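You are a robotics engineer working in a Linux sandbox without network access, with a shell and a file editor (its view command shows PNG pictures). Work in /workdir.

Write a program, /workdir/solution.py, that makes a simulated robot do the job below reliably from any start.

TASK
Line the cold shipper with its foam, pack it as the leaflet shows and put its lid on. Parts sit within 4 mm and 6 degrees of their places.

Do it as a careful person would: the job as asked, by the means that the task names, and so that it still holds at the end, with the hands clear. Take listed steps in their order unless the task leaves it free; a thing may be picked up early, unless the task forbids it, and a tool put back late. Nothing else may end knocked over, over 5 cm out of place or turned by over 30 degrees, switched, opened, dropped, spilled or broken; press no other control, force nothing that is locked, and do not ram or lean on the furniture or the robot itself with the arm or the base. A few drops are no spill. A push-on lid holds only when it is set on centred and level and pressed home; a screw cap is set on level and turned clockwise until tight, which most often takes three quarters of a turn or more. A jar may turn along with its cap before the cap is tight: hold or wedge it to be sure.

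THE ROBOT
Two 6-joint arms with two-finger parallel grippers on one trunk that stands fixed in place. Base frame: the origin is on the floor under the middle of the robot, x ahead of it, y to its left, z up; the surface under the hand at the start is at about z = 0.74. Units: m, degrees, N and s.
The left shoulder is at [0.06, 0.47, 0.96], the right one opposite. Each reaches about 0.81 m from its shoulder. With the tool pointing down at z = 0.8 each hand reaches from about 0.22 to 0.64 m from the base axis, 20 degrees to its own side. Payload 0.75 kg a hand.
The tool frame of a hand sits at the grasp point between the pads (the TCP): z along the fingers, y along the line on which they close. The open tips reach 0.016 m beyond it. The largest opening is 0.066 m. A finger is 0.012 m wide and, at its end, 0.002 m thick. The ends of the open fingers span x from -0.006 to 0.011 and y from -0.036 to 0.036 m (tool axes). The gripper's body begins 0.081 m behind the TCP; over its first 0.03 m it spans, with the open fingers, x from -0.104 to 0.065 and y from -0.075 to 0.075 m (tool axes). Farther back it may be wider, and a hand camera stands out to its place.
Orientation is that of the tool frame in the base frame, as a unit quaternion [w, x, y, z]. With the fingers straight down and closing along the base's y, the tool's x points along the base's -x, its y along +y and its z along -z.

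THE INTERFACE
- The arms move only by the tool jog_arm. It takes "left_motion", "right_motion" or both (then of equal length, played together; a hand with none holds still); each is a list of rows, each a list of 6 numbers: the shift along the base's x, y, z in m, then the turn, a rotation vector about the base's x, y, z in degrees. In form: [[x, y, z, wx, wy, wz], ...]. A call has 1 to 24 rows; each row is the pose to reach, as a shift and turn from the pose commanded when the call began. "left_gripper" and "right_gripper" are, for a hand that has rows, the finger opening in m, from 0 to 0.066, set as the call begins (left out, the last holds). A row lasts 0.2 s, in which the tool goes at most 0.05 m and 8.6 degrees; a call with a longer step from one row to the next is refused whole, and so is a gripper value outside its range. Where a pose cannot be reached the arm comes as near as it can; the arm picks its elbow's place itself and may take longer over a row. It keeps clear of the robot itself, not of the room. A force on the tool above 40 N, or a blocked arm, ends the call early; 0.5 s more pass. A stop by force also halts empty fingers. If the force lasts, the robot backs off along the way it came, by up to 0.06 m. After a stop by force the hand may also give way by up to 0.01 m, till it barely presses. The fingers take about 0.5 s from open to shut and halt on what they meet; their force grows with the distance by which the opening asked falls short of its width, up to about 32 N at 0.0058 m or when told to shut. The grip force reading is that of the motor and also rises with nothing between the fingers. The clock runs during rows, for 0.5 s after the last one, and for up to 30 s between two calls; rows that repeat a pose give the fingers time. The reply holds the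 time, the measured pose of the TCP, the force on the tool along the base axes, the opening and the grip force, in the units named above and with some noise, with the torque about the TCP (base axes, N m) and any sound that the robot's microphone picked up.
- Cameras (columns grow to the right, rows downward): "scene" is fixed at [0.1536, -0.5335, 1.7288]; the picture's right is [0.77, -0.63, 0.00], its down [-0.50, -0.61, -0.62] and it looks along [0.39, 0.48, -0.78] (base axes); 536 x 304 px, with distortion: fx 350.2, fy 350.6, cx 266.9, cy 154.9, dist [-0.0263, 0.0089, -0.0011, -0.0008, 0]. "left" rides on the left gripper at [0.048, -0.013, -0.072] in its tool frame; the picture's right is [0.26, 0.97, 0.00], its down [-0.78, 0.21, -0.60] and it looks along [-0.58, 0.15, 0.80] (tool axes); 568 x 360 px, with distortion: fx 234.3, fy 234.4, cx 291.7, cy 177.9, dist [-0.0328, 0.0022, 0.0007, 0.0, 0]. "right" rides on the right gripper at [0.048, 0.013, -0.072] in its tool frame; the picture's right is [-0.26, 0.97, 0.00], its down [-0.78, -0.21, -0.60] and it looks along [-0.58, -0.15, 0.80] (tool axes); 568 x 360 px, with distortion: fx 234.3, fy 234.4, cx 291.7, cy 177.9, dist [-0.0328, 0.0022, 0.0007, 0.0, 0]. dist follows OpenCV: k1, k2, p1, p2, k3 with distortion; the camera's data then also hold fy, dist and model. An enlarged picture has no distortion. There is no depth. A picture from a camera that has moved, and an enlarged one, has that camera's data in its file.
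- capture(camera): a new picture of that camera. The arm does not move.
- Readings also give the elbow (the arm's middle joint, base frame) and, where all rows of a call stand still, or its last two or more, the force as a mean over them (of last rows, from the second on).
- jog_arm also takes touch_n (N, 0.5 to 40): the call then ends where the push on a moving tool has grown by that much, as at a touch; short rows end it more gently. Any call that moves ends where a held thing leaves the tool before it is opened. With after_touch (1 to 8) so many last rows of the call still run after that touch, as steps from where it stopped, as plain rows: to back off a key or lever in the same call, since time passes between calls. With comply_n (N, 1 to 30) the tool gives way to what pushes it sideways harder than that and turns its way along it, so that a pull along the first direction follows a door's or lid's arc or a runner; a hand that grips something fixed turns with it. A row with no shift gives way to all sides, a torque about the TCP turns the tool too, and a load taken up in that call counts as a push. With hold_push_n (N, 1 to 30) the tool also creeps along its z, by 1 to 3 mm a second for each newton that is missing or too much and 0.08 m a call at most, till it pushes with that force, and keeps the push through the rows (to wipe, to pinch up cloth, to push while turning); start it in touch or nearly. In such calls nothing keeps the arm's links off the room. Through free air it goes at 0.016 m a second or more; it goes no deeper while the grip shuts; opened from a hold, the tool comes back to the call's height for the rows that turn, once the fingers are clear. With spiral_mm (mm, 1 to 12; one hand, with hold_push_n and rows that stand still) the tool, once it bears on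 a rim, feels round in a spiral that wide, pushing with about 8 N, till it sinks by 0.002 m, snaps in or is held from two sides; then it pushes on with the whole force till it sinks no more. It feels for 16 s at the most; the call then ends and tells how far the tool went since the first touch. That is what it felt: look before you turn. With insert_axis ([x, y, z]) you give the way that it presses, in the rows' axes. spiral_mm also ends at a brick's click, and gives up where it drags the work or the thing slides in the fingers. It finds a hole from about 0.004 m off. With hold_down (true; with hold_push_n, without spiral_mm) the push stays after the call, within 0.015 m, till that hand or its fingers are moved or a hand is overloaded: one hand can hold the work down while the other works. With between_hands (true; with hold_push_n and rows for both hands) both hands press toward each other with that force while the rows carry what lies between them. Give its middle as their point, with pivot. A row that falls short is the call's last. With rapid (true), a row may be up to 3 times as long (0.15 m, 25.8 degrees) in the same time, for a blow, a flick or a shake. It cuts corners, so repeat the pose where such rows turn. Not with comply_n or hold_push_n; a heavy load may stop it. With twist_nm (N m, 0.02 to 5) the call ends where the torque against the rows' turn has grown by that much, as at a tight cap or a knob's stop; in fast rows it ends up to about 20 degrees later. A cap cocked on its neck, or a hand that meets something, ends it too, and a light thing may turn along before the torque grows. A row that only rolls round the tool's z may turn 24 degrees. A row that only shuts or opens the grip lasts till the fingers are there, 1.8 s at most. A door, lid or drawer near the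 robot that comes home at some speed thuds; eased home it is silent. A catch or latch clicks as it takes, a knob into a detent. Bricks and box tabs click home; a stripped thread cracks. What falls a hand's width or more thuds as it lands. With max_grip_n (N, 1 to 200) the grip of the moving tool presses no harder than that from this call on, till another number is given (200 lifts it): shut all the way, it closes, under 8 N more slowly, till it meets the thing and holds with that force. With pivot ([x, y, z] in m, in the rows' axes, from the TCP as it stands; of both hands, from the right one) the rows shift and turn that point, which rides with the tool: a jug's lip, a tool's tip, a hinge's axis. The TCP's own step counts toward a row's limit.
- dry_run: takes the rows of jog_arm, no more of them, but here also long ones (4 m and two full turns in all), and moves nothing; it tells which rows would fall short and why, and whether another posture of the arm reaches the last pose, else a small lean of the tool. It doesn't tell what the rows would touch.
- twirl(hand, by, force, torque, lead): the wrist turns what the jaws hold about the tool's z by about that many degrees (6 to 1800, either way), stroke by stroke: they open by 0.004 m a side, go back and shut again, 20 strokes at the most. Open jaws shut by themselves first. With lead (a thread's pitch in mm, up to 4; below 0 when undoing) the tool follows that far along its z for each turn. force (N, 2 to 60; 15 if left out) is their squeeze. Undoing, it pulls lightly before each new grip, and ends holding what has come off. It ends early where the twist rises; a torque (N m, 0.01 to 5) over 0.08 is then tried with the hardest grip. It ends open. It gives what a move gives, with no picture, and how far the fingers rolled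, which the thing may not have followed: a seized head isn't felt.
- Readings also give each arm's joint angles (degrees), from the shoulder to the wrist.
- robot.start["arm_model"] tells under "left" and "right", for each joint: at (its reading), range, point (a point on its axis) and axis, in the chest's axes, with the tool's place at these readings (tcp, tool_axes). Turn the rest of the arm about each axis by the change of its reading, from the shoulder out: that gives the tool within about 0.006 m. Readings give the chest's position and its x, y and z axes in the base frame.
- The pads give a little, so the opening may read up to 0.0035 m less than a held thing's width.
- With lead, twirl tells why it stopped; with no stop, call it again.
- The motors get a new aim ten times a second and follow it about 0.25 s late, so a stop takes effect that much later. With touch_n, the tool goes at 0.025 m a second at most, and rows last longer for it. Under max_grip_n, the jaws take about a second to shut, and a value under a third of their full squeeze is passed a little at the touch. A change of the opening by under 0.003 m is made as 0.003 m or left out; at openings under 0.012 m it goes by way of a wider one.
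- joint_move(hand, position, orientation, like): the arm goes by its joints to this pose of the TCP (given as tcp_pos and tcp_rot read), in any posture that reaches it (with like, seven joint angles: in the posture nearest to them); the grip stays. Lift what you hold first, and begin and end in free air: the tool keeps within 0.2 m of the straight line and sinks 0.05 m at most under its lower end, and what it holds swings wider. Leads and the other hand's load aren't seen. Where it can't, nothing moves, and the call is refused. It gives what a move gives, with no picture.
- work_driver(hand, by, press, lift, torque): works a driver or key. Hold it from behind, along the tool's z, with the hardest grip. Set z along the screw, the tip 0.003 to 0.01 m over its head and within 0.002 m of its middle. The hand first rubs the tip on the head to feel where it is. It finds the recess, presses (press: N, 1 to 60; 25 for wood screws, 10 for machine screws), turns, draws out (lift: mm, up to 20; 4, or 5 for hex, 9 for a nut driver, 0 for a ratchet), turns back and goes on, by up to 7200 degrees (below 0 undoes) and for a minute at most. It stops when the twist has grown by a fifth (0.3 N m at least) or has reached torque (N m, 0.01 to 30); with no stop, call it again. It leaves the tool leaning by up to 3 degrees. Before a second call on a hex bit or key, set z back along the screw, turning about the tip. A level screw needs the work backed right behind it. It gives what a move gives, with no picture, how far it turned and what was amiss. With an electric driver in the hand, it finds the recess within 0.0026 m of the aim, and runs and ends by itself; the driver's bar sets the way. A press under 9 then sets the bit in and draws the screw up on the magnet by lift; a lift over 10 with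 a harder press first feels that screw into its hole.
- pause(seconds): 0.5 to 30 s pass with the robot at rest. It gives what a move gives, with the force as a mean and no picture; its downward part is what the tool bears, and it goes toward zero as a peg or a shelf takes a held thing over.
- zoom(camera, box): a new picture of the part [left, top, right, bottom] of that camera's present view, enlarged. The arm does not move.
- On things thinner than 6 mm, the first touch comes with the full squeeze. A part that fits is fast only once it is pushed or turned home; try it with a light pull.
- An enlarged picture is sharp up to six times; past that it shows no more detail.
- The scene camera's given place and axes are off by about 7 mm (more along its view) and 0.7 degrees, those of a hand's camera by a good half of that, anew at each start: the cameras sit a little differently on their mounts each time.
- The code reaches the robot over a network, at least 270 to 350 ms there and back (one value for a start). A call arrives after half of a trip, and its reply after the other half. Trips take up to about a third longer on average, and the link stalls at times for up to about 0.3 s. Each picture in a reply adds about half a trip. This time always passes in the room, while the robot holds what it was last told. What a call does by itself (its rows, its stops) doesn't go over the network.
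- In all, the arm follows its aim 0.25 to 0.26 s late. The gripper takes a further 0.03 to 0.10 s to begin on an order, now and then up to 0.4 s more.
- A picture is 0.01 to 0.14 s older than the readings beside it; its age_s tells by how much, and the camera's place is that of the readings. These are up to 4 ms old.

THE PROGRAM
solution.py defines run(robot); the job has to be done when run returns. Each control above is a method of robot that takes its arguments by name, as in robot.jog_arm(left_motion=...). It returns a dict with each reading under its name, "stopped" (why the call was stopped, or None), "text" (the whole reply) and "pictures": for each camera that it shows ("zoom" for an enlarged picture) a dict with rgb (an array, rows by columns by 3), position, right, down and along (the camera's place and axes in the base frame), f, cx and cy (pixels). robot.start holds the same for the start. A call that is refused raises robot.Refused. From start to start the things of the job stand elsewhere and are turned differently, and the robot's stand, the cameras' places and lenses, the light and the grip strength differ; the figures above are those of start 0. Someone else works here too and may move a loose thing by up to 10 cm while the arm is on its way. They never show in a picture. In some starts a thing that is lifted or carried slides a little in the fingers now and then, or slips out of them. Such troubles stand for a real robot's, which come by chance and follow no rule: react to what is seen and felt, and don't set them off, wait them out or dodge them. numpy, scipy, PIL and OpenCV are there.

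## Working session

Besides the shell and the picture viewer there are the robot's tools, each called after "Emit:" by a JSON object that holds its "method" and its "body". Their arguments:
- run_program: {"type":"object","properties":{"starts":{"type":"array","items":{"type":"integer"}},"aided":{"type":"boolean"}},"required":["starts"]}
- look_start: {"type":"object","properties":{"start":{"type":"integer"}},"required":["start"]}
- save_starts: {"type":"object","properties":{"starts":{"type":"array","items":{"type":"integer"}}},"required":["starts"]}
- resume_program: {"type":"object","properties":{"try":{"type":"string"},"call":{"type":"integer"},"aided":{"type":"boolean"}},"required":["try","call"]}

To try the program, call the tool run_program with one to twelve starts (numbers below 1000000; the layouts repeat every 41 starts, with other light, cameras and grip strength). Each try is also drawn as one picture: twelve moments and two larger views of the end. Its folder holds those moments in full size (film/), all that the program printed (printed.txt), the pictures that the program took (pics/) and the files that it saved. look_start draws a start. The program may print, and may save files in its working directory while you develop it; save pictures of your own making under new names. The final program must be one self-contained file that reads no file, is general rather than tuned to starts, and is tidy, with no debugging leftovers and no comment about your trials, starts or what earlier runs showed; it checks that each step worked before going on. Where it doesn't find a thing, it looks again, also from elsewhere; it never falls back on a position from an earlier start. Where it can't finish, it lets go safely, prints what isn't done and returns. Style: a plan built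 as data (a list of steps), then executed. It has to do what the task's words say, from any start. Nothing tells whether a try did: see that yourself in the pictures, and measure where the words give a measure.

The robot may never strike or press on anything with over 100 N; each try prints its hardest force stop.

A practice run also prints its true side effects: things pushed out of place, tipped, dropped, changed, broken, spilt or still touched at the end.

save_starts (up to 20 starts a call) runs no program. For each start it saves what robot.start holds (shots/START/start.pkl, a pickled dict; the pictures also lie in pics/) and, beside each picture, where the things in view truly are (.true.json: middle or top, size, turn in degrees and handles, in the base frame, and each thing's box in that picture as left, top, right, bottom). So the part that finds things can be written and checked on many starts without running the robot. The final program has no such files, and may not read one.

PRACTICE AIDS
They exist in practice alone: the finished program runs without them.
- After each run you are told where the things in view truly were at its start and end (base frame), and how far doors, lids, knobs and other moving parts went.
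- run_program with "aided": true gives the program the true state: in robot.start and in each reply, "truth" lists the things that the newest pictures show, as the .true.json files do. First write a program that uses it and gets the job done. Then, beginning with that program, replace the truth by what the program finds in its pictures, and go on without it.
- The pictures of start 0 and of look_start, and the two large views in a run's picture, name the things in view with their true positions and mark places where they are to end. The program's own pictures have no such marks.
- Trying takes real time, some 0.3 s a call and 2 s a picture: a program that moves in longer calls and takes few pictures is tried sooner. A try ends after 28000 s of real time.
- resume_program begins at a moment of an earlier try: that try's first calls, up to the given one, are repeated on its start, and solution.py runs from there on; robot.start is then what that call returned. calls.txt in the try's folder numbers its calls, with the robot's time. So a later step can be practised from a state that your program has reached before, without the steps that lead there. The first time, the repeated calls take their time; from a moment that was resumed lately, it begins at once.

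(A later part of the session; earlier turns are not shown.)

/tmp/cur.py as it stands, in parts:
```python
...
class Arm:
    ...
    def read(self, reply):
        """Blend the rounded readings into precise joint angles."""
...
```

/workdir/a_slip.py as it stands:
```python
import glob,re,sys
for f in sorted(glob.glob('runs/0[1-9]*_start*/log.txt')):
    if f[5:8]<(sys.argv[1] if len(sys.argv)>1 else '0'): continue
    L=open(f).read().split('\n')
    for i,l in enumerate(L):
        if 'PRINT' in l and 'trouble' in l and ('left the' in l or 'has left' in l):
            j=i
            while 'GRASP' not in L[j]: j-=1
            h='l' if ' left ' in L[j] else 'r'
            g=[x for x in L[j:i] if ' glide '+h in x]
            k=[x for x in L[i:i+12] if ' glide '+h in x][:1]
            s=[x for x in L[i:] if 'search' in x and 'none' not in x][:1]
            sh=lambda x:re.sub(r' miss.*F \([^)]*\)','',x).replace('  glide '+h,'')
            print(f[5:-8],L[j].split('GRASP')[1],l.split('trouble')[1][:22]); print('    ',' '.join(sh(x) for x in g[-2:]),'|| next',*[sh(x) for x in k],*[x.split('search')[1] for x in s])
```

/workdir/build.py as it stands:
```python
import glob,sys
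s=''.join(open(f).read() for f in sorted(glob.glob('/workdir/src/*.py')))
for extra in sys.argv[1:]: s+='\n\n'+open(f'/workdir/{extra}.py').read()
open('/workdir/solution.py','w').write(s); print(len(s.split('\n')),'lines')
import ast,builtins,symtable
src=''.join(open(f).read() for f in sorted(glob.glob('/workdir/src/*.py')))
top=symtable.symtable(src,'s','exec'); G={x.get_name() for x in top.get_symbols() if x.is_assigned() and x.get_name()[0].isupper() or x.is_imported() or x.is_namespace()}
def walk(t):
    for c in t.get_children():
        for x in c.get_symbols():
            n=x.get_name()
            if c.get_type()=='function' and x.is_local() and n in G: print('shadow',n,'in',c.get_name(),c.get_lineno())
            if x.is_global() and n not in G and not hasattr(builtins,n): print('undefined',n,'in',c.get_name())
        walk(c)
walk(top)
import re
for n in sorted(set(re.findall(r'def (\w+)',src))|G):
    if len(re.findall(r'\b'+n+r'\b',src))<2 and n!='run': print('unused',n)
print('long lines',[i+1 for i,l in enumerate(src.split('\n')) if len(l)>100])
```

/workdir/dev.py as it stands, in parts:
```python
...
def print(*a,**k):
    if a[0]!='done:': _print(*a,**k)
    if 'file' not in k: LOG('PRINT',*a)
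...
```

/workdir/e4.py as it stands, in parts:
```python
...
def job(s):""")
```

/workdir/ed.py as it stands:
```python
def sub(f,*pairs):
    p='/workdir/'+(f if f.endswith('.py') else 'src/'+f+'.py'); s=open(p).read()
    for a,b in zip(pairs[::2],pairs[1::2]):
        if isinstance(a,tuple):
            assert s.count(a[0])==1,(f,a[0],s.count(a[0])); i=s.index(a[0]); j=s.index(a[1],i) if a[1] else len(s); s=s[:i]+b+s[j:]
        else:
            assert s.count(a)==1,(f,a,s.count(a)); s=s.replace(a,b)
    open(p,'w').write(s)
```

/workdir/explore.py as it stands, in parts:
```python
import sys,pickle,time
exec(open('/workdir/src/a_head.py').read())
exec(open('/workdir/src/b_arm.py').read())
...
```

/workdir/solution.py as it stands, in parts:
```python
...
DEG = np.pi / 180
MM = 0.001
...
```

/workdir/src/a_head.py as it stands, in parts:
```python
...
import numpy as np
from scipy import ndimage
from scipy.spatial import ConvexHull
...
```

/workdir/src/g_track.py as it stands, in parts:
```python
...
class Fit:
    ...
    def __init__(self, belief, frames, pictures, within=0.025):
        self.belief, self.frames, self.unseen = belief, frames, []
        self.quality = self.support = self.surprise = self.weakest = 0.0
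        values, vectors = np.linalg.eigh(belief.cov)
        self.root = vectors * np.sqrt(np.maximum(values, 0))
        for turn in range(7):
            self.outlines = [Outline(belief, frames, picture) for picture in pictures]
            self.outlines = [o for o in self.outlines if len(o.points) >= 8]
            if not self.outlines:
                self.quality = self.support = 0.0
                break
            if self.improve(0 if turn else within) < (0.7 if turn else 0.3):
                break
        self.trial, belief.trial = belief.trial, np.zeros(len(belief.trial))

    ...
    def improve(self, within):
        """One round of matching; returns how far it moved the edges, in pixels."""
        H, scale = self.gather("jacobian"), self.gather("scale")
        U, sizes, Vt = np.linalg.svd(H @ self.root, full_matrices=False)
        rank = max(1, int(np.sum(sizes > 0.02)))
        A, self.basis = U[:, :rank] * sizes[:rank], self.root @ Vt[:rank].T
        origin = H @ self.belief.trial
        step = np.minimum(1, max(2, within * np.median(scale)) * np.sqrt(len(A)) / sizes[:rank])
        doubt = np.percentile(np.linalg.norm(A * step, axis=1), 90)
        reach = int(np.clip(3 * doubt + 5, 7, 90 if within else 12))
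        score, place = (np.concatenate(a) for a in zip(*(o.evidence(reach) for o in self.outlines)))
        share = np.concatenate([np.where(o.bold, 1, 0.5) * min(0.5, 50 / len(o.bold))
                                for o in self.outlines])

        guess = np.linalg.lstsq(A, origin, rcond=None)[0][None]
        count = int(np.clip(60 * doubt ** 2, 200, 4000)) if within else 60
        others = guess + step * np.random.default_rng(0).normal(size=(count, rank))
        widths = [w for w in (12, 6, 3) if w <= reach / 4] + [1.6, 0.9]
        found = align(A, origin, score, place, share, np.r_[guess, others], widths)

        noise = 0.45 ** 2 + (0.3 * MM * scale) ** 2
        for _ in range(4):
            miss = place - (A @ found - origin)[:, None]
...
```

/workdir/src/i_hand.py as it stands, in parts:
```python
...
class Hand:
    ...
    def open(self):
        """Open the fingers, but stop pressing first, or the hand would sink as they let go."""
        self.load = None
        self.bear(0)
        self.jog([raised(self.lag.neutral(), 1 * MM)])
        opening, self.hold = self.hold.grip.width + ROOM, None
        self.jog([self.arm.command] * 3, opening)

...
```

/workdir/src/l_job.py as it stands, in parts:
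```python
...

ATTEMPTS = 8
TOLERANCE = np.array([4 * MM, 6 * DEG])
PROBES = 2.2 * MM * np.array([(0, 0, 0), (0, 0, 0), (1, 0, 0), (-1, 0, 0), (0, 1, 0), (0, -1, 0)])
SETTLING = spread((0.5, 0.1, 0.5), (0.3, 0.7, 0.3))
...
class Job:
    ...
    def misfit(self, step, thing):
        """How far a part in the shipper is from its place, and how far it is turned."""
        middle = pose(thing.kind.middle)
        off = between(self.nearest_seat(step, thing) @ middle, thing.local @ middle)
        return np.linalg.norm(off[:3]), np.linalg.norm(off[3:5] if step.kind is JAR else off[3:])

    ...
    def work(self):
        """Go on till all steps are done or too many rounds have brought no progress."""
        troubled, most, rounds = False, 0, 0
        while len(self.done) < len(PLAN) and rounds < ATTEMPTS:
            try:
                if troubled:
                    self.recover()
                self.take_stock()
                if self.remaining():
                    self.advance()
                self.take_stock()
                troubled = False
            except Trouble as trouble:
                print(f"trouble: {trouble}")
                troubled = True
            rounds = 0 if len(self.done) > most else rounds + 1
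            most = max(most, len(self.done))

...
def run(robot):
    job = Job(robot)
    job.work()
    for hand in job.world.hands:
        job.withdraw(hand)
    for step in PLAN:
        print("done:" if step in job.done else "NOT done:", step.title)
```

```bash
cd /workdir && python3 - <<'E'
from ed import sub
sub('src/a_head.py','from scipy import ndimage','from scipy import linalg, ndimage')
sub('src/g_track.py','np.linalg.eigh(belief.cov)','linalg.eigh(belief.cov, driver="ev")',
 'np.linalg.svd(H @ self.root, full_matrices=False)','linalg.svd(H @ self.root, full_matrices=False, lapack_driver="gesvd")',
 'np.linalg.lstsq(A, origin, rcond=None)[0][None]','origin[None] @ A / sizes[:rank] ** 2')
s=open('src/l_job.py').read()
s=s.replace('except Trouble as trouble:','except MISHAPS as trouble:').replace('ATTEMPTS = 8\n','ATTEMPTS = 8\nMISHAPS = Trouble, ValueError  # a step, or a calculation, that did not work out\n')
open('src/l_job.py','w').write(s)
E
grep -n "MISHAPS" src/*.py; python3 build.py; python3 - <<'E'
import os; os.environ['OPENBLAS_NUM_THREADS']='1'
import numpy as np,pickle,glob,time,scipy.linalg as sl
print(issubclass(np.linalg.LinAlgError,ValueError))
M=[pickle.load(open(f,'rb')) for f in sorted(glob.glob('/workdir/runs/035_start193/v/m*.pkl'))]
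for name,f in dict(sdd=lambda H,r,c:np.linalg.svd(H@r,full_matrices=False),svd=lambda H,r,c:sl.svd(H@r,full_matrices=False,lapack_driver='gesvd'),evd=lambda H,r,c:np.linalg.eigh(c),ev=lambda H,r,c:sl.eigh(c,driver='ev')).items():
    t=time.time(); [f(*m) for m in M*5]; print(name,'%.1f ms'%((time.time()-t)/len(M)/5*1e3))
for H,r,c in M[:5]:
    v,V=sl.eigh(c,driver='ev'); R=V*np.sqrt(np.maximum(v,0)); U,s,Vt=sl.svd(H@R,full_matrices=False,lapack_driver='gesvd'); k=(s>.02).sum(); A=U[:,:k]*s[:k]; o=np.random.randn(len(A))
    print(abs(R@R.T-c).max(),abs(s-np.linalg.svd(H@r)[1]).max(),abs(o[None]@A/s[:k]**2-np.linalg.lstsq(A,o)[0]).max())
E
python3 a_slip.py 02 | grep -v "^  " | cut -c1-130
```

```text
src/l_job.py:36:MISHAPS = Trouble, ValueError  # a step, or a calculation, that did not work out
src/l_job.py:272:            except MISHAPS as trouble:
src/l_job.py:288:            except MISHAPS as trouble:
2039 lines
long lines []
True
sdd 3.6 ms
svd 8.9 ms
evd 1.2 ms
ev 2.6 ms
2.0816681711721685e-17 1.3647450459403388e-08 2.9282132274488504e-15
1.5178830414797062e-18 1.6585951364560717e-13 2.4158453015843406e-13
1.6263032587282567e-18 6.49331158704306e-11 6.661338147750939e-15
1.5178830414797062e-18 1.9340085088970227e-12 3.730349362740526e-14
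1.734723475976807e-18 1.2703581255633253e-09 2.842170943040401e-14
020_start19  short foam panel left (0.530 0.495 0.834) head 90 lean 30 w18 : stopped in row 11 (l
021_start27  cold shipper left (0.363 0.161 0.816) head -127 lean 0 w22 : the cold shipper has
025_start15  pesto jar right (0.415 -0.314 0.816) head -12 lean 0 w54 : stopped in row 6 (ri
025_start28  pesto jar left (0.339 -0.083 0.816) head -63 lean 10 w54 : stopped in row 16 (l
027_start43  shipper lid right (0.548 -0.222 0.794) head 80 lean 20 w16 : stopped in row 5 (ri
027_start63  ice brick right (0.353 -0.216 0.833) head 79 lean 0 w17 : stopped in row 5 (ri
027_start63  pesto jar right (0.333 -0.465 0.816) head -14 lean 0 w54 : stopped in row 6 (ri
029_start24  ice brick right (0.269 -0.173 0.759) head -37 lean 0 w17  stopped in row 15 (ri
031_start108  ice brick right (0.456 -0.155 0.804) head -17 lean 0 w22 : stopped in row 6 (ri
031_start63  shipper lid right (0.538 -0.247 0.794) head 65 lean 10 w16 : stopped in row 6 (ri
032_start87  pesto jar right (0.492 -0.258 0.816) head -14 lean 10 w54 : stopped in row 5 (ri
033_start142  ice brick left (0.309 0.057 0.833) head -0 lean 0 w17 : stopped in row 5 (le
033_start144  ice brick left (0.357 -0.043 0.835) head -114 lean 20 w17 : stopped in row 7 (le
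033_start146  shipper lid right (0.607 -0.277 0.794) head 98 lean 10 w16 : stopped in row 12 (r
033_start150  pesto jar right (0.401 -0.329 0.816) head -16 lean 0 w54 : stopped in row 5 (ri
034_start190  ice brick left (0.382 -0.078 0.835) head -90 lean 20 w17 : stopped in row 5 (le
034_start193  ice brick left (0.427 -0.018 0.835) head -73 lean 20 w17 : stopped in row 4 (le
```

```bash
cd /workdir && python3 - <<'E'
from ed import sub
sub('src/l_job.py','''        print("done:" if step in job.done else "NOT done:", step.title)''','''        if step in job.done:
            shift, turn = job.misfit(step, job.done[step])
            print(f"done: {step.title} ({shift / MM:.1f} mm and {turn / DEG:.1f} degrees off)")
        else:
            print(f"NOT done: {step.title}")''')
E
python3 build.py && cp solution.py old/final_a.py && tail -15 solution.py && grep -n "open(\|truth\|pickle" solution.py
```

```text
2043 lines
long lines []
            except MISHAPS as trouble:
                print(f"trouble: {trouble}")


def run(robot):
    job = Job(robot)
    job.work()
    for hand in job.world.hands:
        job.withdraw(hand)
    for step in PLAN:
        if step in job.done:
            shift, turn = job.misfit(step, job.done[step])
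            print(f"done: {step.title} ({shift / MM:.1f} mm and {turn / DEG:.1f} degrees off)")
        else:
            print(f"NOT done: {step.title}")
1192:    def open(self):
1858:        hand.open()
1986:                hand.open()
```

Emit:
{"method": "run_program", "body": {"starts": [30,31,32,33,34,35,36,37,38,39,40]}}

```text
start 30: the program ran to its end; ended at 845 s after 507 calls; force stops 0; side effects: none; picture: runs/036_start30/film.png
truly, at the start (base frame, m): cold shipper middle [0.432, 0.077, 0.781], turned 135.0 degrees; foam floor pad middle [0.353, 0.365, 0.784], turned 93.0 degrees; long foam panel middle [0.59, 0.38, 0.788], turned -90.0 degrees; short foam panel middle [0.48, 0.444, 0.788], turned -90.0 degrees; ice brick middle [0.377, -0.113, 0.784], turned -85.0 degrees; frozen pesto jar middle [0.388, -0.283, 0.781], turned 90.0 degrees; long foam panel middle [0.535, 0.38, 0.788], turned -90.0 degrees; short foam panel middle [0.48, 0.316, 0.788], turned -90.0 degrees; ice brick middle [0.358, -0.17, 0.784], turned -94.0 degrees; frozen pesto jar middle [0.345, -0.383, 0.781], turned 142.0 degrees; shipper lid middle [0.524, -0.241, 0.768], turned -92.0 degrees; frozen sausage stromboli middle [0.475, -0.458, 0.756], turned -87.0 degrees
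truly, at the end (base frame, m): cold shipper middle [0.309, 0.055, 0.781], turned 90.0 degrees; foam floor pad middle [0.309, 0.055, 0.788], turned 90.0 degrees; long foam panel middle [0.249, 0.056, 0.804], turned -90.0 degrees; short foam panel middle [0.31, 0.161, 0.804], turned 0.0 degrees; ice brick middle [0.308, -0.024, 0.8], turned -90.0 degrees; frozen pesto jar middle [0.309, 0.02, 0.797], turned 171.0 degrees; long foam panel middle [0.369, 0.055, 0.804], turned -90.0 degrees; short foam panel middle [0.309, -0.05, 0.804], turned 0.0 degrees; ice brick middle [0.31, 0.135, 0.8], turned -90.0 degrees; frozen pesto jar middle [0.309, 0.092, 0.797], turned -101.0 degrees; shipper lid middle [0.308, 0.054, 0.852], turned -90.0 degrees; frozen sausage stromboli middle [0.475, -0.458, 0.756], turned -87.0 degrees; brown pizza box lid flap middle [0.43, -0.542, 0.741], turned to 0.0 degrees (shut 90.0, open 0.0)
truly, parts that move: brown pizza box lid flap turns from 90 (shut) to 0 (open) degrees: 0 at the start, 0 to 0 on the way, 0 at the end; brown pizza box left lid wing turns from 90 (shut) to 0 (open) degrees: 0 at the start, 0 to 0 on the way, 0 at the end; brown pizza box lid turns from 90 (shut) to 0 (open) degrees: -0 at the start, -0 to -0 on the way, -0 at the end; brown pizza box right lid wing turns from 90 (shut) to 0 (open) degrees: 0 at the start, 0 to 0 on the way, 0 at the end; brown pizza box left back ear turns from 90 (shut) to 0 (open) degrees: 0 at the start, 0 to 0 on the way, 0 at the end; brown pizza box back wall turns from 90 (shut) to 0 (open) degrees: -0 at the start, -0 to -0 on the way, -0 at the end; brown pizza box left side turns from 90 (shut) to 0 (open) degrees: 0 at the start, 0 to 0 on the way, 0 at the end
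trouble: the pesto jar has been moved
trouble: the pesto jar has been moved
done: lay the floor pad in (0.6 mm and 0.2 degrees off)
done: stand the first long panel in (1.1 mm and 0.3 degrees off)
done: stand the second long panel in (0.6 mm and 1.0 degrees off)
done: stand the first short panel in (1.1 mm and 0.6 degrees off)
done: stand the second short panel in (0.2 mm and 0.3 degrees off)
done: put the first ice brick in its slot (0.7 mm and 0.6 degrees off)
done: put the second ice brick in its slot (0.9 mm and 0.4 degrees off)
done: put the first jar in its pocket (0.5 mm and 0.3 degrees off)
done: put the second jar in its pocket (0.8 mm and 1.3 degrees off)
done: put the lid on (1.0 mm and 0.3 degrees off)

start 31: the program ran to its end; ended at 865 s after 513 calls; force stops 0; side effects: none; picture: runs/036_start31/film.png
truly, at the start (base frame, m): cold shipper middle [0.435, 0.057, 0.781], turned 82.0 degrees; foam floor pad middle [0.36, 0.331, 0.784], turned -106.0 degrees; long foam panel middle [0.59, 0.38, 0.788], turned -90.0 degrees; short foam panel middle [0.48, 0.444, 0.788], turned -90.0 degrees; ice brick middle [0.398, -0.11, 0.784], turned -105.0 degrees; frozen pesto jar middle [0.411, -0.27, 0.781], turned 81.0 degrees; long foam panel middle [0.535, 0.38, 0.788], turned -90.0 degrees; short foam panel middle [0.48, 0.316, 0.788], turned -90.0 degrees; ice brick middle [0.355, -0.191, 0.784], turned -113.0 degrees; frozen pesto jar middle [0.307, -0.284, 0.781], turned -89.0 degrees; shipper lid middle [0.57, -0.229, 0.768], turned -87.0 degrees
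truly, at the end (base frame, m): cold shipper middle [0.314, 0.074, 0.781], turned 97.0 degrees; foam floor pad middle [0.315, 0.074, 0.788], turned -83.0 degrees; long foam panel middle [0.374, 0.08, 0.804], turned -83.0 degrees; short foam panel middle [0.327, -0.031, 0.804], turned 7.0 degrees; ice brick middle [0.305, 0.154, 0.8], turned -83.0 degrees; frozen pesto jar middle [0.318, 0.037, 0.797], turned -173.0 degrees; long foam panel middle [0.255, 0.067, 0.804], turned -84.0 degrees; short foam panel middle [0.302, 0.179, 0.804], turned 7.0 degrees; ice brick middle [0.324, -0.006, 0.8], turned -84.0 degrees; frozen pesto jar middle [0.311, 0.11, 0.797], turned -31.0 degrees; shipper lid middle [0.314, 0.074, 0.852], turned -84.0 degrees; frozen sausage stromboli middle [0.475, -0.458, 0.756], turned -87.0 degrees; brown pizza box lid flap middle [0.43, -0.542, 0.741], turned to 0.0 degrees (shut 90.0, open 0.0)
truly, parts that move: brown pizza box lid flap turns from 90 (shut) to 0 (open) degrees: 0 at the start, 0 to 0 on the way, 0 at the end; brown pizza box left lid wing turns from 90 (shut) to 0 (open) degrees: 0 at the start, 0 to 0 on the way, 0 at the end; brown pizza box lid turns from 90 (shut) to 0 (open) degrees: -0 at the start, -0 to -0 on the way, -0 at the end; brown pizza box left back ear turns from 90 (shut) to 0 (open) degrees: 0 at the start, 0 to 0 on the way, 0 at the end; brown pizza box back wall turns from 90 (shut) to 0 (open) degrees: -0 at the start, -0 to -0 on the way, -0 at the end; brown pizza box left side turns from 90 (shut) to 0 (open) degrees: 0 at the start, 0 to 0 on the way, 0 at the end; brown pizza box right lid wing turns from 90 (shut) to 0 (open) degrees: 0 at the start, 0 to 0 on the way, 0 at the end
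done: lay the floor pad in (0.6 mm and 0.2 degrees off)
done: stand the first long panel in (0.8 mm and 0.8 degrees off)
done: stand the second long panel in (0.6 mm and 0.2 degrees off)
done: stand the first short panel in (0.8 mm and 0.5 degrees off)
done: stand the second short panel in (0.8 mm and 0.2 degrees off)
done: put the first ice brick in its slot (0.9 mm and 0.1 degrees off)
done: put the second ice brick in its slot (0.9 mm and 0.4 degrees off)
done: put the first jar in its pocket (0.7 mm and 0.9 degrees off)
done: put the second jar in its pocket (0.7 mm and 0.5 degrees off)
done: put the lid on (0.4 mm and 0.2 degrees off)

start 32: the program ran to its end; ended at 789 s after 487 calls; force stops 0; side effects: none; picture: runs/036_start32/film.png
truly, at the start (base frame, m): cold shipper middle [0.515, 0.005, 0.781], turned -12.0 degrees; foam floor pad middle [0.411, 0.367, 0.784], turned 83.0 degrees; long foam panel middle [0.64, 0.33, 0.788], turned -90.0 degrees; short foam panel middle [0.53, 0.394, 0.788], turned -90.0 degrees; ice brick middle [0.395, -0.134, 0.784], turned -106.0 degrees; frozen pesto jar middle [0.442, -0.321, 0.781], turned 68.0 degrees; long foam panel middle [0.585, 0.33, 0.788], turned -90.0 degrees; short foam panel middle [0.53, 0.266, 0.788], turned -90.0 degrees; ice brick middle [0.386, -0.244, 0.784], turned -82.0 degrees; frozen pesto jar middle [0.358, -0.303, 0.781], turned 0.0 degrees; shipper lid middle [0.603, -0.267, 0.768], turned -96.0 degrees
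truly, at the end (base frame, m): cold shipper middle [0.367, -0.068, 0.781], turned -87.0 degrees; foam floor pad middle [0.367, -0.067, 0.788], turned 93.0 degrees; long foam panel middle [0.307, -0.07, 0.804], turned -87.0 degrees; short foam panel middle [0.361, 0.038, 0.804], turned 3.0 degrees; ice brick middle [0.372, -0.147, 0.8], turned -87.0 degrees; frozen pesto jar middle [0.365, -0.031, 0.797], turned 106.0 degrees; long foam panel middle [0.427, -0.065, 0.804], turned -87.0 degrees; short foam panel middle [0.374, -0.172, 0.804], turned 3.0 degrees; ice brick middle [0.363, 0.012, 0.8], turned -87.0 degrees; frozen pesto jar middle [0.37, -0.103, 0.797], turned 101.0 degrees; shipper lid middle [0.368, -0.068, 0.852], turned -87.0 degrees; frozen sausage stromboli middle [0.525, -0.508, 0.756], turned -87.0 degrees; brown pizza box lid flap middle [0.48, -0.592, 0.741], turned to 0.0 degrees (shut 90.0, open 0.0); brown pizza box left lid wing middle [0.364, -0.71, 0.741], turned to 0.0 degrees (shut 90.0, open 0.0)
truly, parts that move: brown pizza box lid flap turns from 90 (shut) to 0 (open) degrees: 0 at the start, 0 to 0 on the way, 0 at the end; brown pizza box left lid wing turns from 90 (shut) to 0 (open) degrees: 0 at the start, 0 to 0 on the way, 0 at the end; brown pizza box lid turns from 90 (shut) to 0 (open) degrees: -0 at the start, -0 to -0 on the way, -0 at the end; brown pizza box left back ear turns from 90 (shut) to 0 (open) degrees: 0 at the start, 0 to 0 on the way, 0 at the end; brown pizza box back wall turns from 90 (shut) to 0 (open) degrees: -0 at the start, -0 to -0 on the way, -0 at the end; brown pizza box right lid wing turns from 90 (shut) to 0 (open) degrees: 0 at the start, 0 to 0 on the way, 0 at the end
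trouble: the pesto jar has been moved
done: lay the floor pad in (0.7 mm and 0.1 degrees off)
done: stand the first long panel in (1.1 mm and 0.2 degrees off)
done: stand the second long panel in (0.7 mm and 0.9 degrees off)
done: stand the first short panel in (1.4 mm and 1.9 degrees off)
done: stand the second short panel in (0.9 mm and 0.7 degrees off)
done: put the first ice brick in its slot (0.9 mm and 0.3 degrees off)
done: put the second ice brick in its slot (0.9 mm and 0.4 degrees off)
done: put the first jar in its pocket (1.1 mm and 0.2 degrees off)
done: put the second jar in its pocket (0.6 mm and 0.8 degrees off)
done: put the lid on (1.3 mm and 0.3 degrees off)

start 33: the program ran to its end; ended at 825 s after 510 calls; force stops 0; side effects: none; picture: runs/036_start33/film.png
truly, at the start (base frame, m): cold shipper middle [0.461, 0.084, 0.781], turned 168.0 degrees; foam floor pad middle [0.367, 0.357, 0.784], turned -84.0 degrees; long foam panel middle [0.59, 0.38, 0.788], turned -90.0 degrees; short foam panel middle [0.48, 0.444, 0.788], turned -90.0 degrees; ice brick middle [0.44, -0.098, 0.784], turned -63.0 degrees; frozen pesto jar middle [0.352, -0.279, 0.781], turned 110.0 degrees; long foam panel middle [0.535, 0.38, 0.788], turned -90.0 degrees; short foam panel middle [0.48, 0.316, 0.788], turned -90.0 degrees; ice brick middle [0.328, -0.075, 0.784], turned -98.0 degrees; frozen pesto jar middle [0.377, -0.377, 0.781], turned 160.0 degrees; shipper lid middle [0.562, -0.289, 0.768], turned -14.0 degrees
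truly, at the end (base frame, m): cold shipper middle [0.365, 0.006, 0.781], turned -163.0 degrees; foam floor pad middle [0.365, 0.006, 0.788], turned -163.0 degrees; long foam panel middle [0.383, -0.052, 0.804], turned 17.0 degrees; short foam panel middle [0.265, -0.027, 0.804], turned -73.0 degrees; ice brick middle [0.289, -0.018, 0.8], turned -163.0 degrees; long foam panel middle [0.347, 0.063, 0.804], turned 17.0 degrees; short foam panel middle [0.466, 0.035, 0.804], turned -73.0 degrees; frozen pesto jar middle [0.331, -0.005, 0.797], turned -178.0 degrees; shipper lid middle [0.364, 0.004, 0.852], turned 17.0 degrees; frozen sausage stromboli middle [0.475, -0.458, 0.756], turned -87.0 degrees; brown pizza box lid flap middle [0.43, -0.542, 0.741], turned to 0.0 degrees (shut 90.0, open 0.0)
truly, parts that move: brown pizza box lid flap turns from 90 (shut) to 0 (open) degrees: 0 at the start, 0 to 0 on the way, 0 at the end; brown pizza box left lid wing turns from 90 (shut) to 0 (open) degrees: 0 at the start, 0 to 0 on the way, 0 at the end; brown pizza box lid turns from 90 (shut) to 0 (open) degrees: -0 at the start, -0 to -0 on the way, -0 at the end; brown pizza box left back ear turns from 90 (shut) to 0 (open) degrees: 0 at the start, 0 to 0 on the way, 0 at the end; brown pizza box back wall turns from 90 (shut) to 0 (open) degrees: -0 at the start, -0 to -0 on the way, -0 at the end; brown pizza box left side turns from 90 (shut) to 0 (open) degrees: 0 at the start, 0 to 0 on the way, 0 at the end; brown pizza box right lid wing turns from 90 (shut) to 0 (open) degrees: 0 at the start, 0 to 0 on the way, 0 at the end
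trouble: the cold shipper has been moved
trouble: the long foam panel is not where it was
done: lay the floor pad in (1.3 mm and 0.2 degrees off)
done: stand the first long panel in (0.8 mm and 0.5 degrees off)
done: stand the second long panel in (0.9 mm and 0.2 degrees off)
done: stand the first short panel in (0.9 mm and 0.6 degrees off)
done: stand the second short panel in (0.6 mm and 0.5 degrees off)
done: put the first ice brick in its slot (0.9 mm and 0.2 degrees off)
done: put the second ice brick in its slot (0.6 mm and 0.2 degrees off)
done: put the first jar in its pocket (0.2 mm and 0.7 degrees off)
done: put the second jar in its pocket (1.1 mm and 0.8 degrees off)
done: put the lid on (0.8 mm and 0.1 degrees off)

start 34: the program ran to its end; ended at 943 s after 586 calls; force stops 0; side effects: none; picture: runs/036_start34/film.png
truly, at the start (base frame, m): cold shipper middle [0.466, 0.083, 0.781], turned 11.0 degrees; foam floor pad middle [0.337, 0.401, 0.784], turned -88.0 degrees; long foam panel middle [0.59, 0.38, 0.788], turned -90.0 degrees; short foam panel middle [0.48, 0.444, 0.788], turned -90.0 degrees; ice brick middle [0.486, -0.114, 0.784], turned -76.0 degrees; frozen pesto jar middle [0.604, -0.105, 0.781], turned -111.0 degrees; long foam panel middle [0.535, 0.38, 0.788], turned -90.0 degrees; short foam panel middle [0.48, 0.316, 0.788], turned -90.0 degrees; ice brick middle [0.382, -0.137, 0.784], turned -75.0 degrees; frozen pesto jar middle [0.422, -0.29, 0.781], turned -5.0 degrees; shipper lid middle [0.664, -0.287, 0.768], turned 89.0 degrees
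truly, at the end (base frame, m): cold shipper middle [0.322, -0.062, 0.781], turned 87.0 degrees; foam floor pad middle [0.322, -0.062, 0.788], turned -93.0 degrees; long foam panel middle [0.382, -0.066, 0.804], turned -93.0 degrees; short foam panel middle [0.317, -0.167, 0.804], turned -3.0 degrees; ice brick middle [0.319, -0.142, 0.8], turned -94.0 degrees; frozen pesto jar middle [0.32, -0.099, 0.797], turned 32.0 degrees; long foam panel middle [0.263, -0.059, 0.804], turned -93.0 degrees; short foam panel middle [0.329, 0.044, 0.804], turned -4.0 degrees; ice brick middle [0.327, 0.018, 0.8], turned -93.0 degrees; frozen pesto jar middle [0.325, -0.026, 0.797], turned 7.0 degrees; shipper lid middle [0.321, -0.062, 0.852], turned 87.0 degrees; frozen sausage stromboli middle [0.475, -0.458, 0.756], turned -87.0 degrees; brown pizza box lid flap middle [0.43, -0.542, 0.741], turned to 0.0 degrees (shut 90.0, open 0.0); brown pizza box left lid wing middle [0.314, -0.66, 0.741], turned to 0.0 degrees (shut 90.0, open 0.0); brown pizza box lid middle [0.43, -0.663, 0.741], turned to -0.0 degrees (shut 90.0, open 0.0); brown pizza box right lid wing middle [0.546, -0.66, 0.741], turned to 0.0 degrees (shut 90.0, open 0.0)
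truly, parts that move: brown pizza box lid flap turns from 90 (shut) to 0 (open) degrees: 0 at the start, 0 to 0 on the way, 0 at the end; brown pizza box left lid wing turns from 90 (shut) to 0 (open) degrees: 0 at the start, 0 to 0 on the way, 0 at the end; brown pizza box lid turns from 90 (shut) to 0 (open) degrees: -0 at the start, -0 to -0 on the way, -0 at the end; brown pizza box back wall turns from 90 (shut) to 0 (open) degrees: -0 at the start, -0 to -0 on the way, -0 at the end; brown pizza box right lid wing turns from 90 (shut) to 0 (open) degrees: 0 at the start, 0 to 0 on the way, 0 at the end; brown pizza box left back ear turns from 90 (shut) to 0 (open) degrees: 0 at the start, 0 to 0 on the way, 0 at the end; brown pizza box left side turns from 90 (shut) to 0 (open) degrees: 0 at the start, 0 to 0 on the way, 0 at the end
trouble: stopped in row 6 (right hand): the held thing left the tool; the commanded pose is now the measured one
done: lay the floor pad in (0.6 mm and 0.1 degrees off)
done: stand the first long panel in (0.5 mm and 0.5 degrees off)
done: stand the second long panel in (0.6 mm and 0.4 degrees off)
done: stand the first short panel in (0.7 mm and 0.4 degrees off)
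done: stand the second short panel in (1.4 mm and 1.9 degrees off)
done: put the first ice brick in its slot (1.1 mm and 0.5 degrees off)
done: put the second ice brick in its slot (0.8 mm and 0.6 degrees off)
done: put the first jar in its pocket (0.3 mm and 0.5 degrees off)
done: put the second jar in its pocket (0.9 mm and 0.3 degrees off)
done: put the lid on (0.7 mm and 0.4 degrees off)

start 35: the program ran to its end; ended at 811 s after 516 calls; force stops 0; side effects: none; picture: runs/036_start35/film.png
truly, at the start (base frame, m): cold shipper middle [0.569, 0.014, 0.781], turned 7.0 degrees; foam floor pad middle [0.407, 0.32, 0.784], turned -102.0 degrees; long foam panel middle [0.64, 0.33, 0.788], turned -90.0 degrees; short foam panel middle [0.53, 0.394, 0.788], turned -90.0 degrees; ice brick middle [0.443, -0.146, 0.784], turned -70.0 degrees; frozen pesto jar middle [0.324, -0.202, 0.781], turned -73.0 degrees; long foam panel middle [0.585, 0.33, 0.788], turned -90.0 degrees; short foam panel middle [0.53, 0.266, 0.788], turned -90.0 degrees; ice brick middle [0.45, -0.214, 0.784], turned -89.0 degrees; frozen pesto jar middle [0.379, -0.38, 0.781], turned 166.0 degrees; shipper lid middle [0.642, -0.355, 0.768], turned 162.0 degrees
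truly, at the end (base frame, m): cold shipper middle [0.375, 0.038, 0.781], turned 81.0 degrees; foam floor pad middle [0.375, 0.038, 0.788], turned -98.0 degrees; long foam panel middle [0.434, 0.029, 0.804], turned -98.0 degrees; short foam panel middle [0.359, -0.066, 0.804], turned -9.0 degrees; ice brick middle [0.387, 0.116, 0.8], turned -99.0 degrees; frozen pesto jar middle [0.38, 0.074, 0.797], turned -162.0 degrees; long foam panel middle [0.316, 0.048, 0.804], turned -99.0 degrees; short foam panel middle [0.39, 0.142, 0.804], turned -9.0 degrees; ice brick middle [0.363, -0.04, 0.8], turned -98.0 degrees; frozen pesto jar middle [0.369, 0.003, 0.797], turned -105.0 degrees; shipper lid middle [0.375, 0.036, 0.852], turned -99.0 degrees
truly, parts that move: brown pizza box lid flap turns from 90 (shut) to 0 (open) degrees: 0 at the start, 0 to 0 on the way, 0 at the end; brown pizza box left lid wing turns from 90 (shut) to 0 (open) degrees: 0 at the start, 0 to 0 on the way, 0 at the end; brown pizza box left back ear turns from 90 (shut) to 0 (open) degrees: 0 at the start, 0 to 0 on the way, 0 at the end; brown pizza box lid turns from 90 (shut) to 0 (open) degrees: -0 at the start, -0 to -0 on the way, -0 at the end; brown pizza box back wall turns from 90 (shut) to 0 (open) degrees: -0 at the start, -0 to -0 on the way, -0 at the end; brown pizza box right lid wing turns from 90 (shut) to 0 (open) degrees: 0 at the start, 0 to 0 on the way, 0 at the end
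done: lay the floor pad in (1.0 mm and 0.2 degrees off)
done: stand the first long panel in (0.8 mm and 1.7 degrees off)
done: stand the second long panel in (1.0 mm and 0.5 degrees off)
done: stand the first short panel in (2.0 mm and 0.6 degrees off)
done: stand the second short panel in (1.2 mm and 0.8 degrees off)
done: put the first ice brick in its slot (0.8 mm and 0.4 degrees off)
done: put the second ice brick in its slot (0.6 mm and 0.6 degrees off)
done: put the first jar in its pocket (1.0 mm and 0.6 degrees off)
done: put the second jar in its pocket (0.6 mm and 0.6 degrees off)
done: put the lid on (1.9 mm and 0.3 degrees off)

start 36: the program ran to its end; ended at 884 s after 545 calls; force stops 0; side effects: none; picture: runs/036_start36/film.png
truly, at the start (base frame, m): cold shipper middle [0.489, 0.049, 0.781], turned -140.0 degrees; foam floor pad middle [0.337, 0.334, 0.784], turned -90.0 degrees; long foam panel middle [0.59, 0.33, 0.788], turned -90.0 degrees; short foam panel middle [0.48, 0.394, 0.788], turned -90.0 degrees; ice brick middle [0.396, -0.148, 0.784], turned -69.0 degrees; frozen pesto jar middle [0.404, -0.288, 0.781], turned -80.0 degrees; long foam panel middle [0.535, 0.33, 0.788], turned -90.0 degrees; short foam panel middle [0.48, 0.266, 0.788], turned -90.0 degrees; ice brick middle [0.339, -0.206, 0.784], turned -90.0 degrees; frozen pesto jar middle [0.322, -0.301, 0.781], turned 170.0 degrees; shipper lid middle [0.544, -0.254, 0.768], turned -91.0 degrees
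truly, at the end (base frame, m): cold shipper middle [0.325, -0.066, 0.781], turned -92.0 degrees; foam floor pad middle [0.326, -0.066, 0.788], turned -92.0 degrees; long foam panel middle [0.385, -0.069, 0.804], turned -92.0 degrees; short foam panel middle [0.322, -0.171, 0.804], turned -2.0 degrees; ice brick middle [0.33, 0.013, 0.8], turned -92.0 degrees; frozen pesto jar middle [0.324, -0.102, 0.797], turned 18.0 degrees; long foam panel middle [0.265, -0.064, 0.804], turned -92.0 degrees; short foam panel middle [0.33, 0.039, 0.804], turned -2.0 degrees; ice brick middle [0.322, -0.146, 0.8], turned -93.0 degrees; frozen pesto jar middle [0.328, -0.03, 0.797], turned -96.0 degrees; shipper lid middle [0.325, -0.067, 0.852], turned -92.0 degrees; frozen sausage stromboli middle [0.475, -0.508, 0.756], turned -87.0 degrees; brown pizza box lid flap middle [0.43, -0.592, 0.741], turned to 0.0 degrees (shut 90.0, open 0.0)
truly, parts that move: brown pizza box lid flap turns from 90 (shut) to 0 (open) degrees: 0 at the start, 0 to 0 on the way, 0 at the end; brown pizza box left lid wing turns from 90 (shut) to 0 (open) degrees: 0 at the start, 0 to 0 on the way, 0 at the end; brown pizza box left back ear turns from 90 (shut) to 0 (open) degrees: 0 at the start, 0 to 0 on the way, 0 at the end; brown pizza box lid turns from 90 (shut) to 0 (open) degrees: -0 at the start, -0 to -0 on the way, -0 at the end; brown pizza box back wall turns from 90 (shut) to 0 (open) degrees: -0 at the start, -0 to -0 on the way, -0 at the end; brown pizza box right lid wing turns from 90 (shut) to 0 (open) degrees: 0 at the start, 0 to 0 on the way, 0 at the end
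trouble: stopped in row 7 (right hand): the held thing left the tool; the commanded pose is now the measured one
done: lay the floor pad in (0.8 mm and 0.2 degrees off)
done: stand the first long panel in (0.7 mm and 0.4 degrees off)
done: stand the second long panel in (0.7 mm and 0.6 degrees off)
done: stand the first short panel in (0.1 mm and 0.2 degrees off)
done: stand the second short panel in (0.4 mm and 0.4 degrees off)
done: put the first ice brick in its slot (1.0 mm and 0.5 degrees off)
done: put the second ice brick in its slot (0.8 mm and 0.6 degrees off)
done: put the first jar in its pocket (1.1 mm and 0.8 degrees off)
done: put the second jar in its pocket (0.8 mm and 0.4 degrees off)
done: put the lid on (1.1 mm and 0.3 degrees off)

start 37: the program ran to its end; ended at 817 s after 504 calls; force stops 0; side effects: none; picture: runs/036_start37/film.png
truly, at the start (base frame, m): cold shipper middle [0.495, -0.054, 0.781], turned -4.0 degrees; foam floor pad middle [0.348, 0.228, 0.784], turned -112.0 degrees; long foam panel middle [0.59, 0.28, 0.788], turned -90.0 degrees; short foam panel middle [0.48, 0.344, 0.788], turned -90.0 degrees; ice brick middle [0.308, -0.186, 0.784], turned -67.0 degrees; frozen pesto jar middle [0.383, -0.36, 0.781], turned 21.0 degrees; long foam panel middle [0.535, 0.28, 0.788], turned -90.0 degrees; short foam panel middle [0.48, 0.216, 0.788], turned -90.0 degrees; ice brick middle [0.377, -0.26, 0.784], turned -101.0 degrees; frozen pesto jar middle [0.381, -0.447, 0.781], turned -87.0 degrees; shipper lid middle [0.574, -0.286, 0.768], turned -83.0 degrees
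truly, at the end (base frame, m): cold shipper middle [0.362, -0.012, 0.781], turned -4.0 degrees; foam floor pad middle [0.362, -0.011, 0.788], turned 176.0 degrees; long foam panel middle [0.358, -0.07, 0.804], turned -4.0 degrees; short foam panel middle [0.258, -0.003, 0.804], turned -94.0 degrees; ice brick middle [0.442, -0.018, 0.8], turned 175.0 degrees; frozen pesto jar middle [0.398, -0.014, 0.797], turned 22.0 degrees; long foam panel middle [0.367, 0.048, 0.804], turned -4.0 degrees; short foam panel middle [0.468, -0.018, 0.804], turned -94.0 degrees; ice brick middle [0.283, -0.005, 0.8], turned -4.0 degrees; frozen pesto jar middle [0.327, -0.008, 0.797], turned -84.0 degrees; shipper lid middle [0.363, -0.011, 0.852], turned 176.0 degrees; frozen sausage stromboli middle [0.475, -0.558, 0.756], turned -87.0 degrees; brown pizza box lid flap middle [0.43, -0.642, 0.741], turned to 0.0 degrees (shut 90.0, open 0.0)
truly, parts that move: brown pizza box lid flap turns from 90 (shut) to 0 (open) degrees: 0 at the start, 0 to 0 on the way, 0 at the end; brown pizza box left lid wing turns from 90 (shut) to 0 (open) degrees: 0 at the start, 0 to 0 on the way, 0 at the end; brown pizza box lid turns from 90 (shut) to 0 (open) degrees: -0 at the start, -0 to -0 on the way, -0 at the end; brown pizza box back wall turns from 90 (shut) to 0 (open) degrees: -0 at the start, -0 to -0 on the way, -0 at the end; brown pizza box right lid wing turns from 90 (shut) to 0 (open) degrees: 0 at the start, 0 to 0 on the way, 0 at the end
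trouble: the pesto jar has been moved
trouble: the pesto jar has been moved
done: lay the floor pad in (0.5 mm and 0.2 degrees off)
done: stand the first long panel in (0.7 mm and 0.1 degrees off)
done: stand the second long panel in (0.7 mm and 0.2 degrees off)
done: stand the first short panel in (1.3 mm and 0.1 degrees off)
done: stand the second short panel in (0.8 mm and 0.3 degrees off)
done: put the first ice brick in its slot (1.3 mm and 0.8 degrees off)
done: put the second ice brick in its slot (0.8 mm and 0.4 degrees off)
done: put the first jar in its pocket (0.7 mm and 1.2 degrees off)
done: put the second jar in its pocket (0.7 mm and 1.2 degrees off)
done: put the lid on (1.2 mm and 0.3 degrees off)

start 38: the program ran to its end; ended at 760 s after 508 calls; force stops 0; side effects: none; picture: runs/036_start38/film.png
truly, at the start (base frame, m): cold shipper middle [0.509, 0.023, 0.781], turned -4.0 degrees; foam floor pad middle [0.348, 0.243, 0.784], turned -88.0 degrees; long foam panel middle [0.59, 0.28, 0.788], turned -90.0 degrees; short foam panel middle [0.48, 0.344, 0.788], turned -90.0 degrees; ice brick middle [0.323, -0.181, 0.784], turned -74.0 degrees; frozen pesto jar middle [0.456, -0.116, 0.781], turned 116.0 degrees; long foam panel middle [0.535, 0.28, 0.788], turned -90.0 degrees; short foam panel middle [0.48, 0.216, 0.788], turned -90.0 degrees; ice brick middle [0.328, -0.28, 0.784], turned -71.0 degrees; frozen pesto jar middle [0.307, -0.379, 0.781], turned 38.0 degrees; shipper lid middle [0.519, -0.317, 0.768], turned -90.0 degrees
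truly, at the end (base frame, m): cold shipper middle [0.365, 0.003, 0.781], turned 12.0 degrees; foam floor pad middle [0.366, 0.004, 0.788], turned -168.0 degrees; long foam panel middle [0.377, -0.054, 0.804], turned 12.0 degrees; ice brick middle [0.444, 0.022, 0.8], turned -168.0 degrees; frozen pesto jar middle [0.401, 0.012, 0.797], turned 108.0 degrees; long foam panel middle [0.352, 0.062, 0.804], turned 12.0 degrees; short foam panel middle [0.469, 0.027, 0.804], turned -78.0 degrees; ice brick middle [0.287, -0.013, 0.8], turned -168.0 degrees; frozen pesto jar middle [0.33, -0.005, 0.797], turned 34.0 degrees; shipper lid middle [0.366, 0.003, 0.852], turned -168.0 degrees; frozen sausage stromboli middle [0.475, -0.558, 0.756], turned -87.0 degrees
truly, parts that move: brown pizza box lid flap turns from 90 (shut) to 0 (open) degrees: 0 at the start, 0 to 0 on the way, 0 at the end; brown pizza box left lid wing turns from 90 (shut) to 0 (open) degrees: 0 at the start, 0 to 0 on the way, 0 at the end; brown pizza box lid turns from 90 (shut) to 0 (open) degrees: -0 at the start, -0 to -0 on the way, -0 at the end; brown pizza box left back ear turns from 90 (shut) to 0 (open) degrees: 0 at the start, 0 to 0 on the way, 0 at the end; brown pizza box right lid wing turns from 90 (shut) to 0 (open) degrees: 0 at the start, 0 to 0 on the way, 0 at the end
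done: lay the floor pad in (1.0 mm and 0.3 degrees off)
done: stand the first long panel in (1.1 mm and 0.2 degrees off)
done: stand the second long panel in (0.6 mm and 0.3 degrees off)
done: stand the first short panel in (1.2 mm and 0.3 degrees off)
done: stand the second short panel in (0.7 mm and 0.2 degrees off)
done: put the first ice brick in its slot (1.0 mm and 0.5 degrees off)
done: put the second ice brick in its slot (0.2 mm and 0.2 degrees off)
done: put the first jar in its pocket (0.8 mm and 0.7 degrees off)
done: put the second jar in its pocket (1.1 mm and 0.8 degrees off)
done: put the lid on (1.5 mm and 0.2 degrees off)

start 39: the program ran to its end; ended at 816 s after 484 calls; force stops 0; side effects: none; picture: runs/036_start39/film.png
truly, at the start (base frame, m): cold shipper middle [0.436, 0.045, 0.781], turned 23.0 degrees; foam floor pad middle [0.415, 0.333, 0.784], turned 89.0 degrees; long foam panel middle [0.64, 0.33, 0.788], turned -90.0 degrees; short foam panel middle [0.53, 0.394, 0.788], turned -90.0 degrees; ice brick middle [0.394, -0.155, 0.784], turned -72.0 degrees; frozen pesto jar middle [0.38, -0.272, 0.781], turned 98.0 degrees; long foam panel middle [0.585, 0.33, 0.788], turned -90.0 degrees; short foam panel middle [0.53, 0.266, 0.788], turned -90.0 degrees; ice brick middle [0.434, -0.21, 0.784], turned -85.0 degrees; frozen pesto jar middle [0.435, -0.386, 0.781], turned 152.0 degrees; shipper lid middle [0.579, -0.306, 0.768], turned -89.0 degrees
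truly, at the end (base frame, m): cold shipper middle [0.378, -0.037, 0.781], turned 99.0 degrees; foam floor pad middle [0.379, -0.036, 0.788], turned 99.0 degrees; long foam panel middle [0.438, -0.027, 0.804], turned -81.0 degrees; short foam panel middle [0.395, -0.142, 0.804], turned 9.0 degrees; ice brick middle [0.368, 0.042, 0.8], turned -81.0 degrees; frozen pesto jar middle [0.374, -0.001, 0.797], turned -162.0 degrees; long foam panel middle [0.319, -0.046, 0.804], turned -81.0 degrees; short foam panel middle [0.363, 0.068, 0.804], turned 9.0 degrees; ice brick middle [0.39, -0.116, 0.8], turned -81.0 degrees; frozen pesto jar middle [0.384, -0.072, 0.797], turned -94.0 degrees; shipper lid middle [0.378, -0.037, 0.852], turned -81.0 degrees; frozen sausage stromboli middle [0.525, -0.508, 0.756], turned -87.0 degrees; brown pizza box lid flap middle [0.48, -0.592, 0.741], turned to 0.0 degrees (shut 90.0, open 0.0)
truly, parts that move: brown pizza box lid flap turns from 90 (shut) to 0 (open) degrees: 0 at the start, 0 to 0 on the way, 0 at the end; brown pizza box left lid wing turns from 90 (shut) to 0 (open) degrees: 0 at the start, 0 to 0 on the way, 0 at the end; brown pizza box left back ear turns from 90 (shut) to 0 (open) degrees: 0 at the start, 0 to 0 on the way, 0 at the end; brown pizza box lid turns from 90 (shut) to 0 (open) degrees: -0 at the start, -0 to -0 on the way, -0 at the end; brown pizza box back wall turns from 90 (shut) to 0 (open) degrees: -0 at the start, -0 to -0 on the way, -0 at the end; brown pizza box right lid wing turns from 90 (shut) to 0 (open) degrees: 0 at the start, 0 to 0 on the way, 0 at the end
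done: lay the floor pad in (0.5 mm and 0.2 degrees off)
done: stand the first long panel in (0.6 mm and 1.0 degrees off)
done: stand the second long panel in (0.4 mm and 0.7 degrees off)
done: stand the first short panel in (0.4 mm and 0.3 degrees off)
done: stand the second short panel in (1.4 mm and 0.1 degrees off)
done: put the first ice brick in its slot (1.6 mm and 0.1 degrees off)
done: put the second ice brick in its slot (0.9 mm and 0.4 degrees off)
done: put the first jar in its pocket (0.8 mm and 0.5 degrees off)
done: put the second jar in its pocket (2.0 mm and 2.0 degrees off)
done: put the lid on (0.1 mm and 0.2 degrees off)

start 40: the program ran to its end; ended at 864 s after 538 calls; force stops 0; side effects: none; picture: runs/036_start40/film.png
truly, at the start (base frame, m): cold shipper middle [0.481, 0.046, 0.781], turned -171.0 degrees; foam floor pad middle [0.382, 0.279, 0.784], turned -91.0 degrees; long foam panel middle [0.64, 0.33, 0.788], turned -90.0 degrees; short foam panel middle [0.53, 0.394, 0.788], turned -90.0 degrees; ice brick middle [0.441, -0.13, 0.784], turned -114.0 degrees; frozen pesto jar middle [0.451, -0.327, 0.781], turned 57.0 degrees; long foam panel middle [0.585, 0.33, 0.788], turned -90.0 degrees; short foam panel middle [0.53, 0.266, 0.788], turned -90.0 degrees; ice brick middle [0.383, -0.24, 0.784], turned -125.0 degrees; frozen pesto jar middle [0.435, -0.429, 0.781], turned 23.0 degrees; shipper lid middle [0.666, -0.289, 0.768], turned 161.0 degrees
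truly, at the end (base frame, m): cold shipper middle [0.383, -0.057, 0.781], turned -97.0 degrees; foam floor pad middle [0.384, -0.058, 0.788], turned -97.0 degrees; long foam panel middle [0.443, -0.064, 0.804], turned -97.0 degrees; short foam panel middle [0.371, -0.162, 0.804], turned -7.0 degrees; ice brick middle [0.394, 0.022, 0.8], turned 84.0 degrees; frozen pesto jar middle [0.388, -0.023, 0.797], turned 158.0 degrees; long foam panel middle [0.324, -0.049, 0.804], turned -97.0 degrees; short foam panel middle [0.397, 0.047, 0.804], turned -7.0 degrees; ice brick middle [0.375, -0.137, 0.8], turned -97.0 degrees; frozen pesto jar middle [0.38, -0.092, 0.797], turned 115.0 degrees; shipper lid middle [0.382, -0.058, 0.852], turned -97.0 degrees; frozen sausage stromboli middle [0.525, -0.508, 0.756], turned -87.0 degrees; brown pizza box lid flap middle [0.48, -0.592, 0.741], turned to 0.0 degrees (shut 90.0, open 0.0)
truly, parts that move: brown pizza box lid flap turns from 90 (shut) to 0 (open) degrees: 0 at the start, 0 to 0 on the way, 0 at the end; brown pizza box left lid wing turns from 90 (shut) to 0 (open) degrees: 0 at the start, 0 to 0 on the way, 0 at the end; brown pizza box lid turns from 90 (shut) to 0 (open) degrees: -0 at the start, -0 to -0 on the way, -0 at the end; brown pizza box back wall turns from 90 (shut) to 0 (open) degrees: -0 at the start, -0 to -0 on the way, -0 at the end; brown pizza box right lid wing turns from 90 (shut) to 0 (open) degrees: 0 at the start, 0 to 0 on the way, 0 at the end
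done: lay the floor pad in (1.0 mm and 0.2 degrees off)
done: stand the first long panel in (0.8 mm and 2.3 degrees off)
done: stand the second long panel in (1.1 mm and 0.8 degrees off)
done: stand the first short panel in (0.5 mm and 0.5 degrees off)
done: stand the second short panel in (1.0 mm and 0.5 degrees off)
done: put the first ice brick in its slot (0.4 mm and 0.5 degrees off)
done: put the second ice brick in its slot (1.0 mm and 0.2 degrees off)
done: put the first jar in its pocket (0.9 mm and 0.3 degrees off)
done: put the second jar in its pocket (0.7 mm and 1.1 degrees off)
done: put the lid on (1.6 mm and 0.2 degrees off)
```

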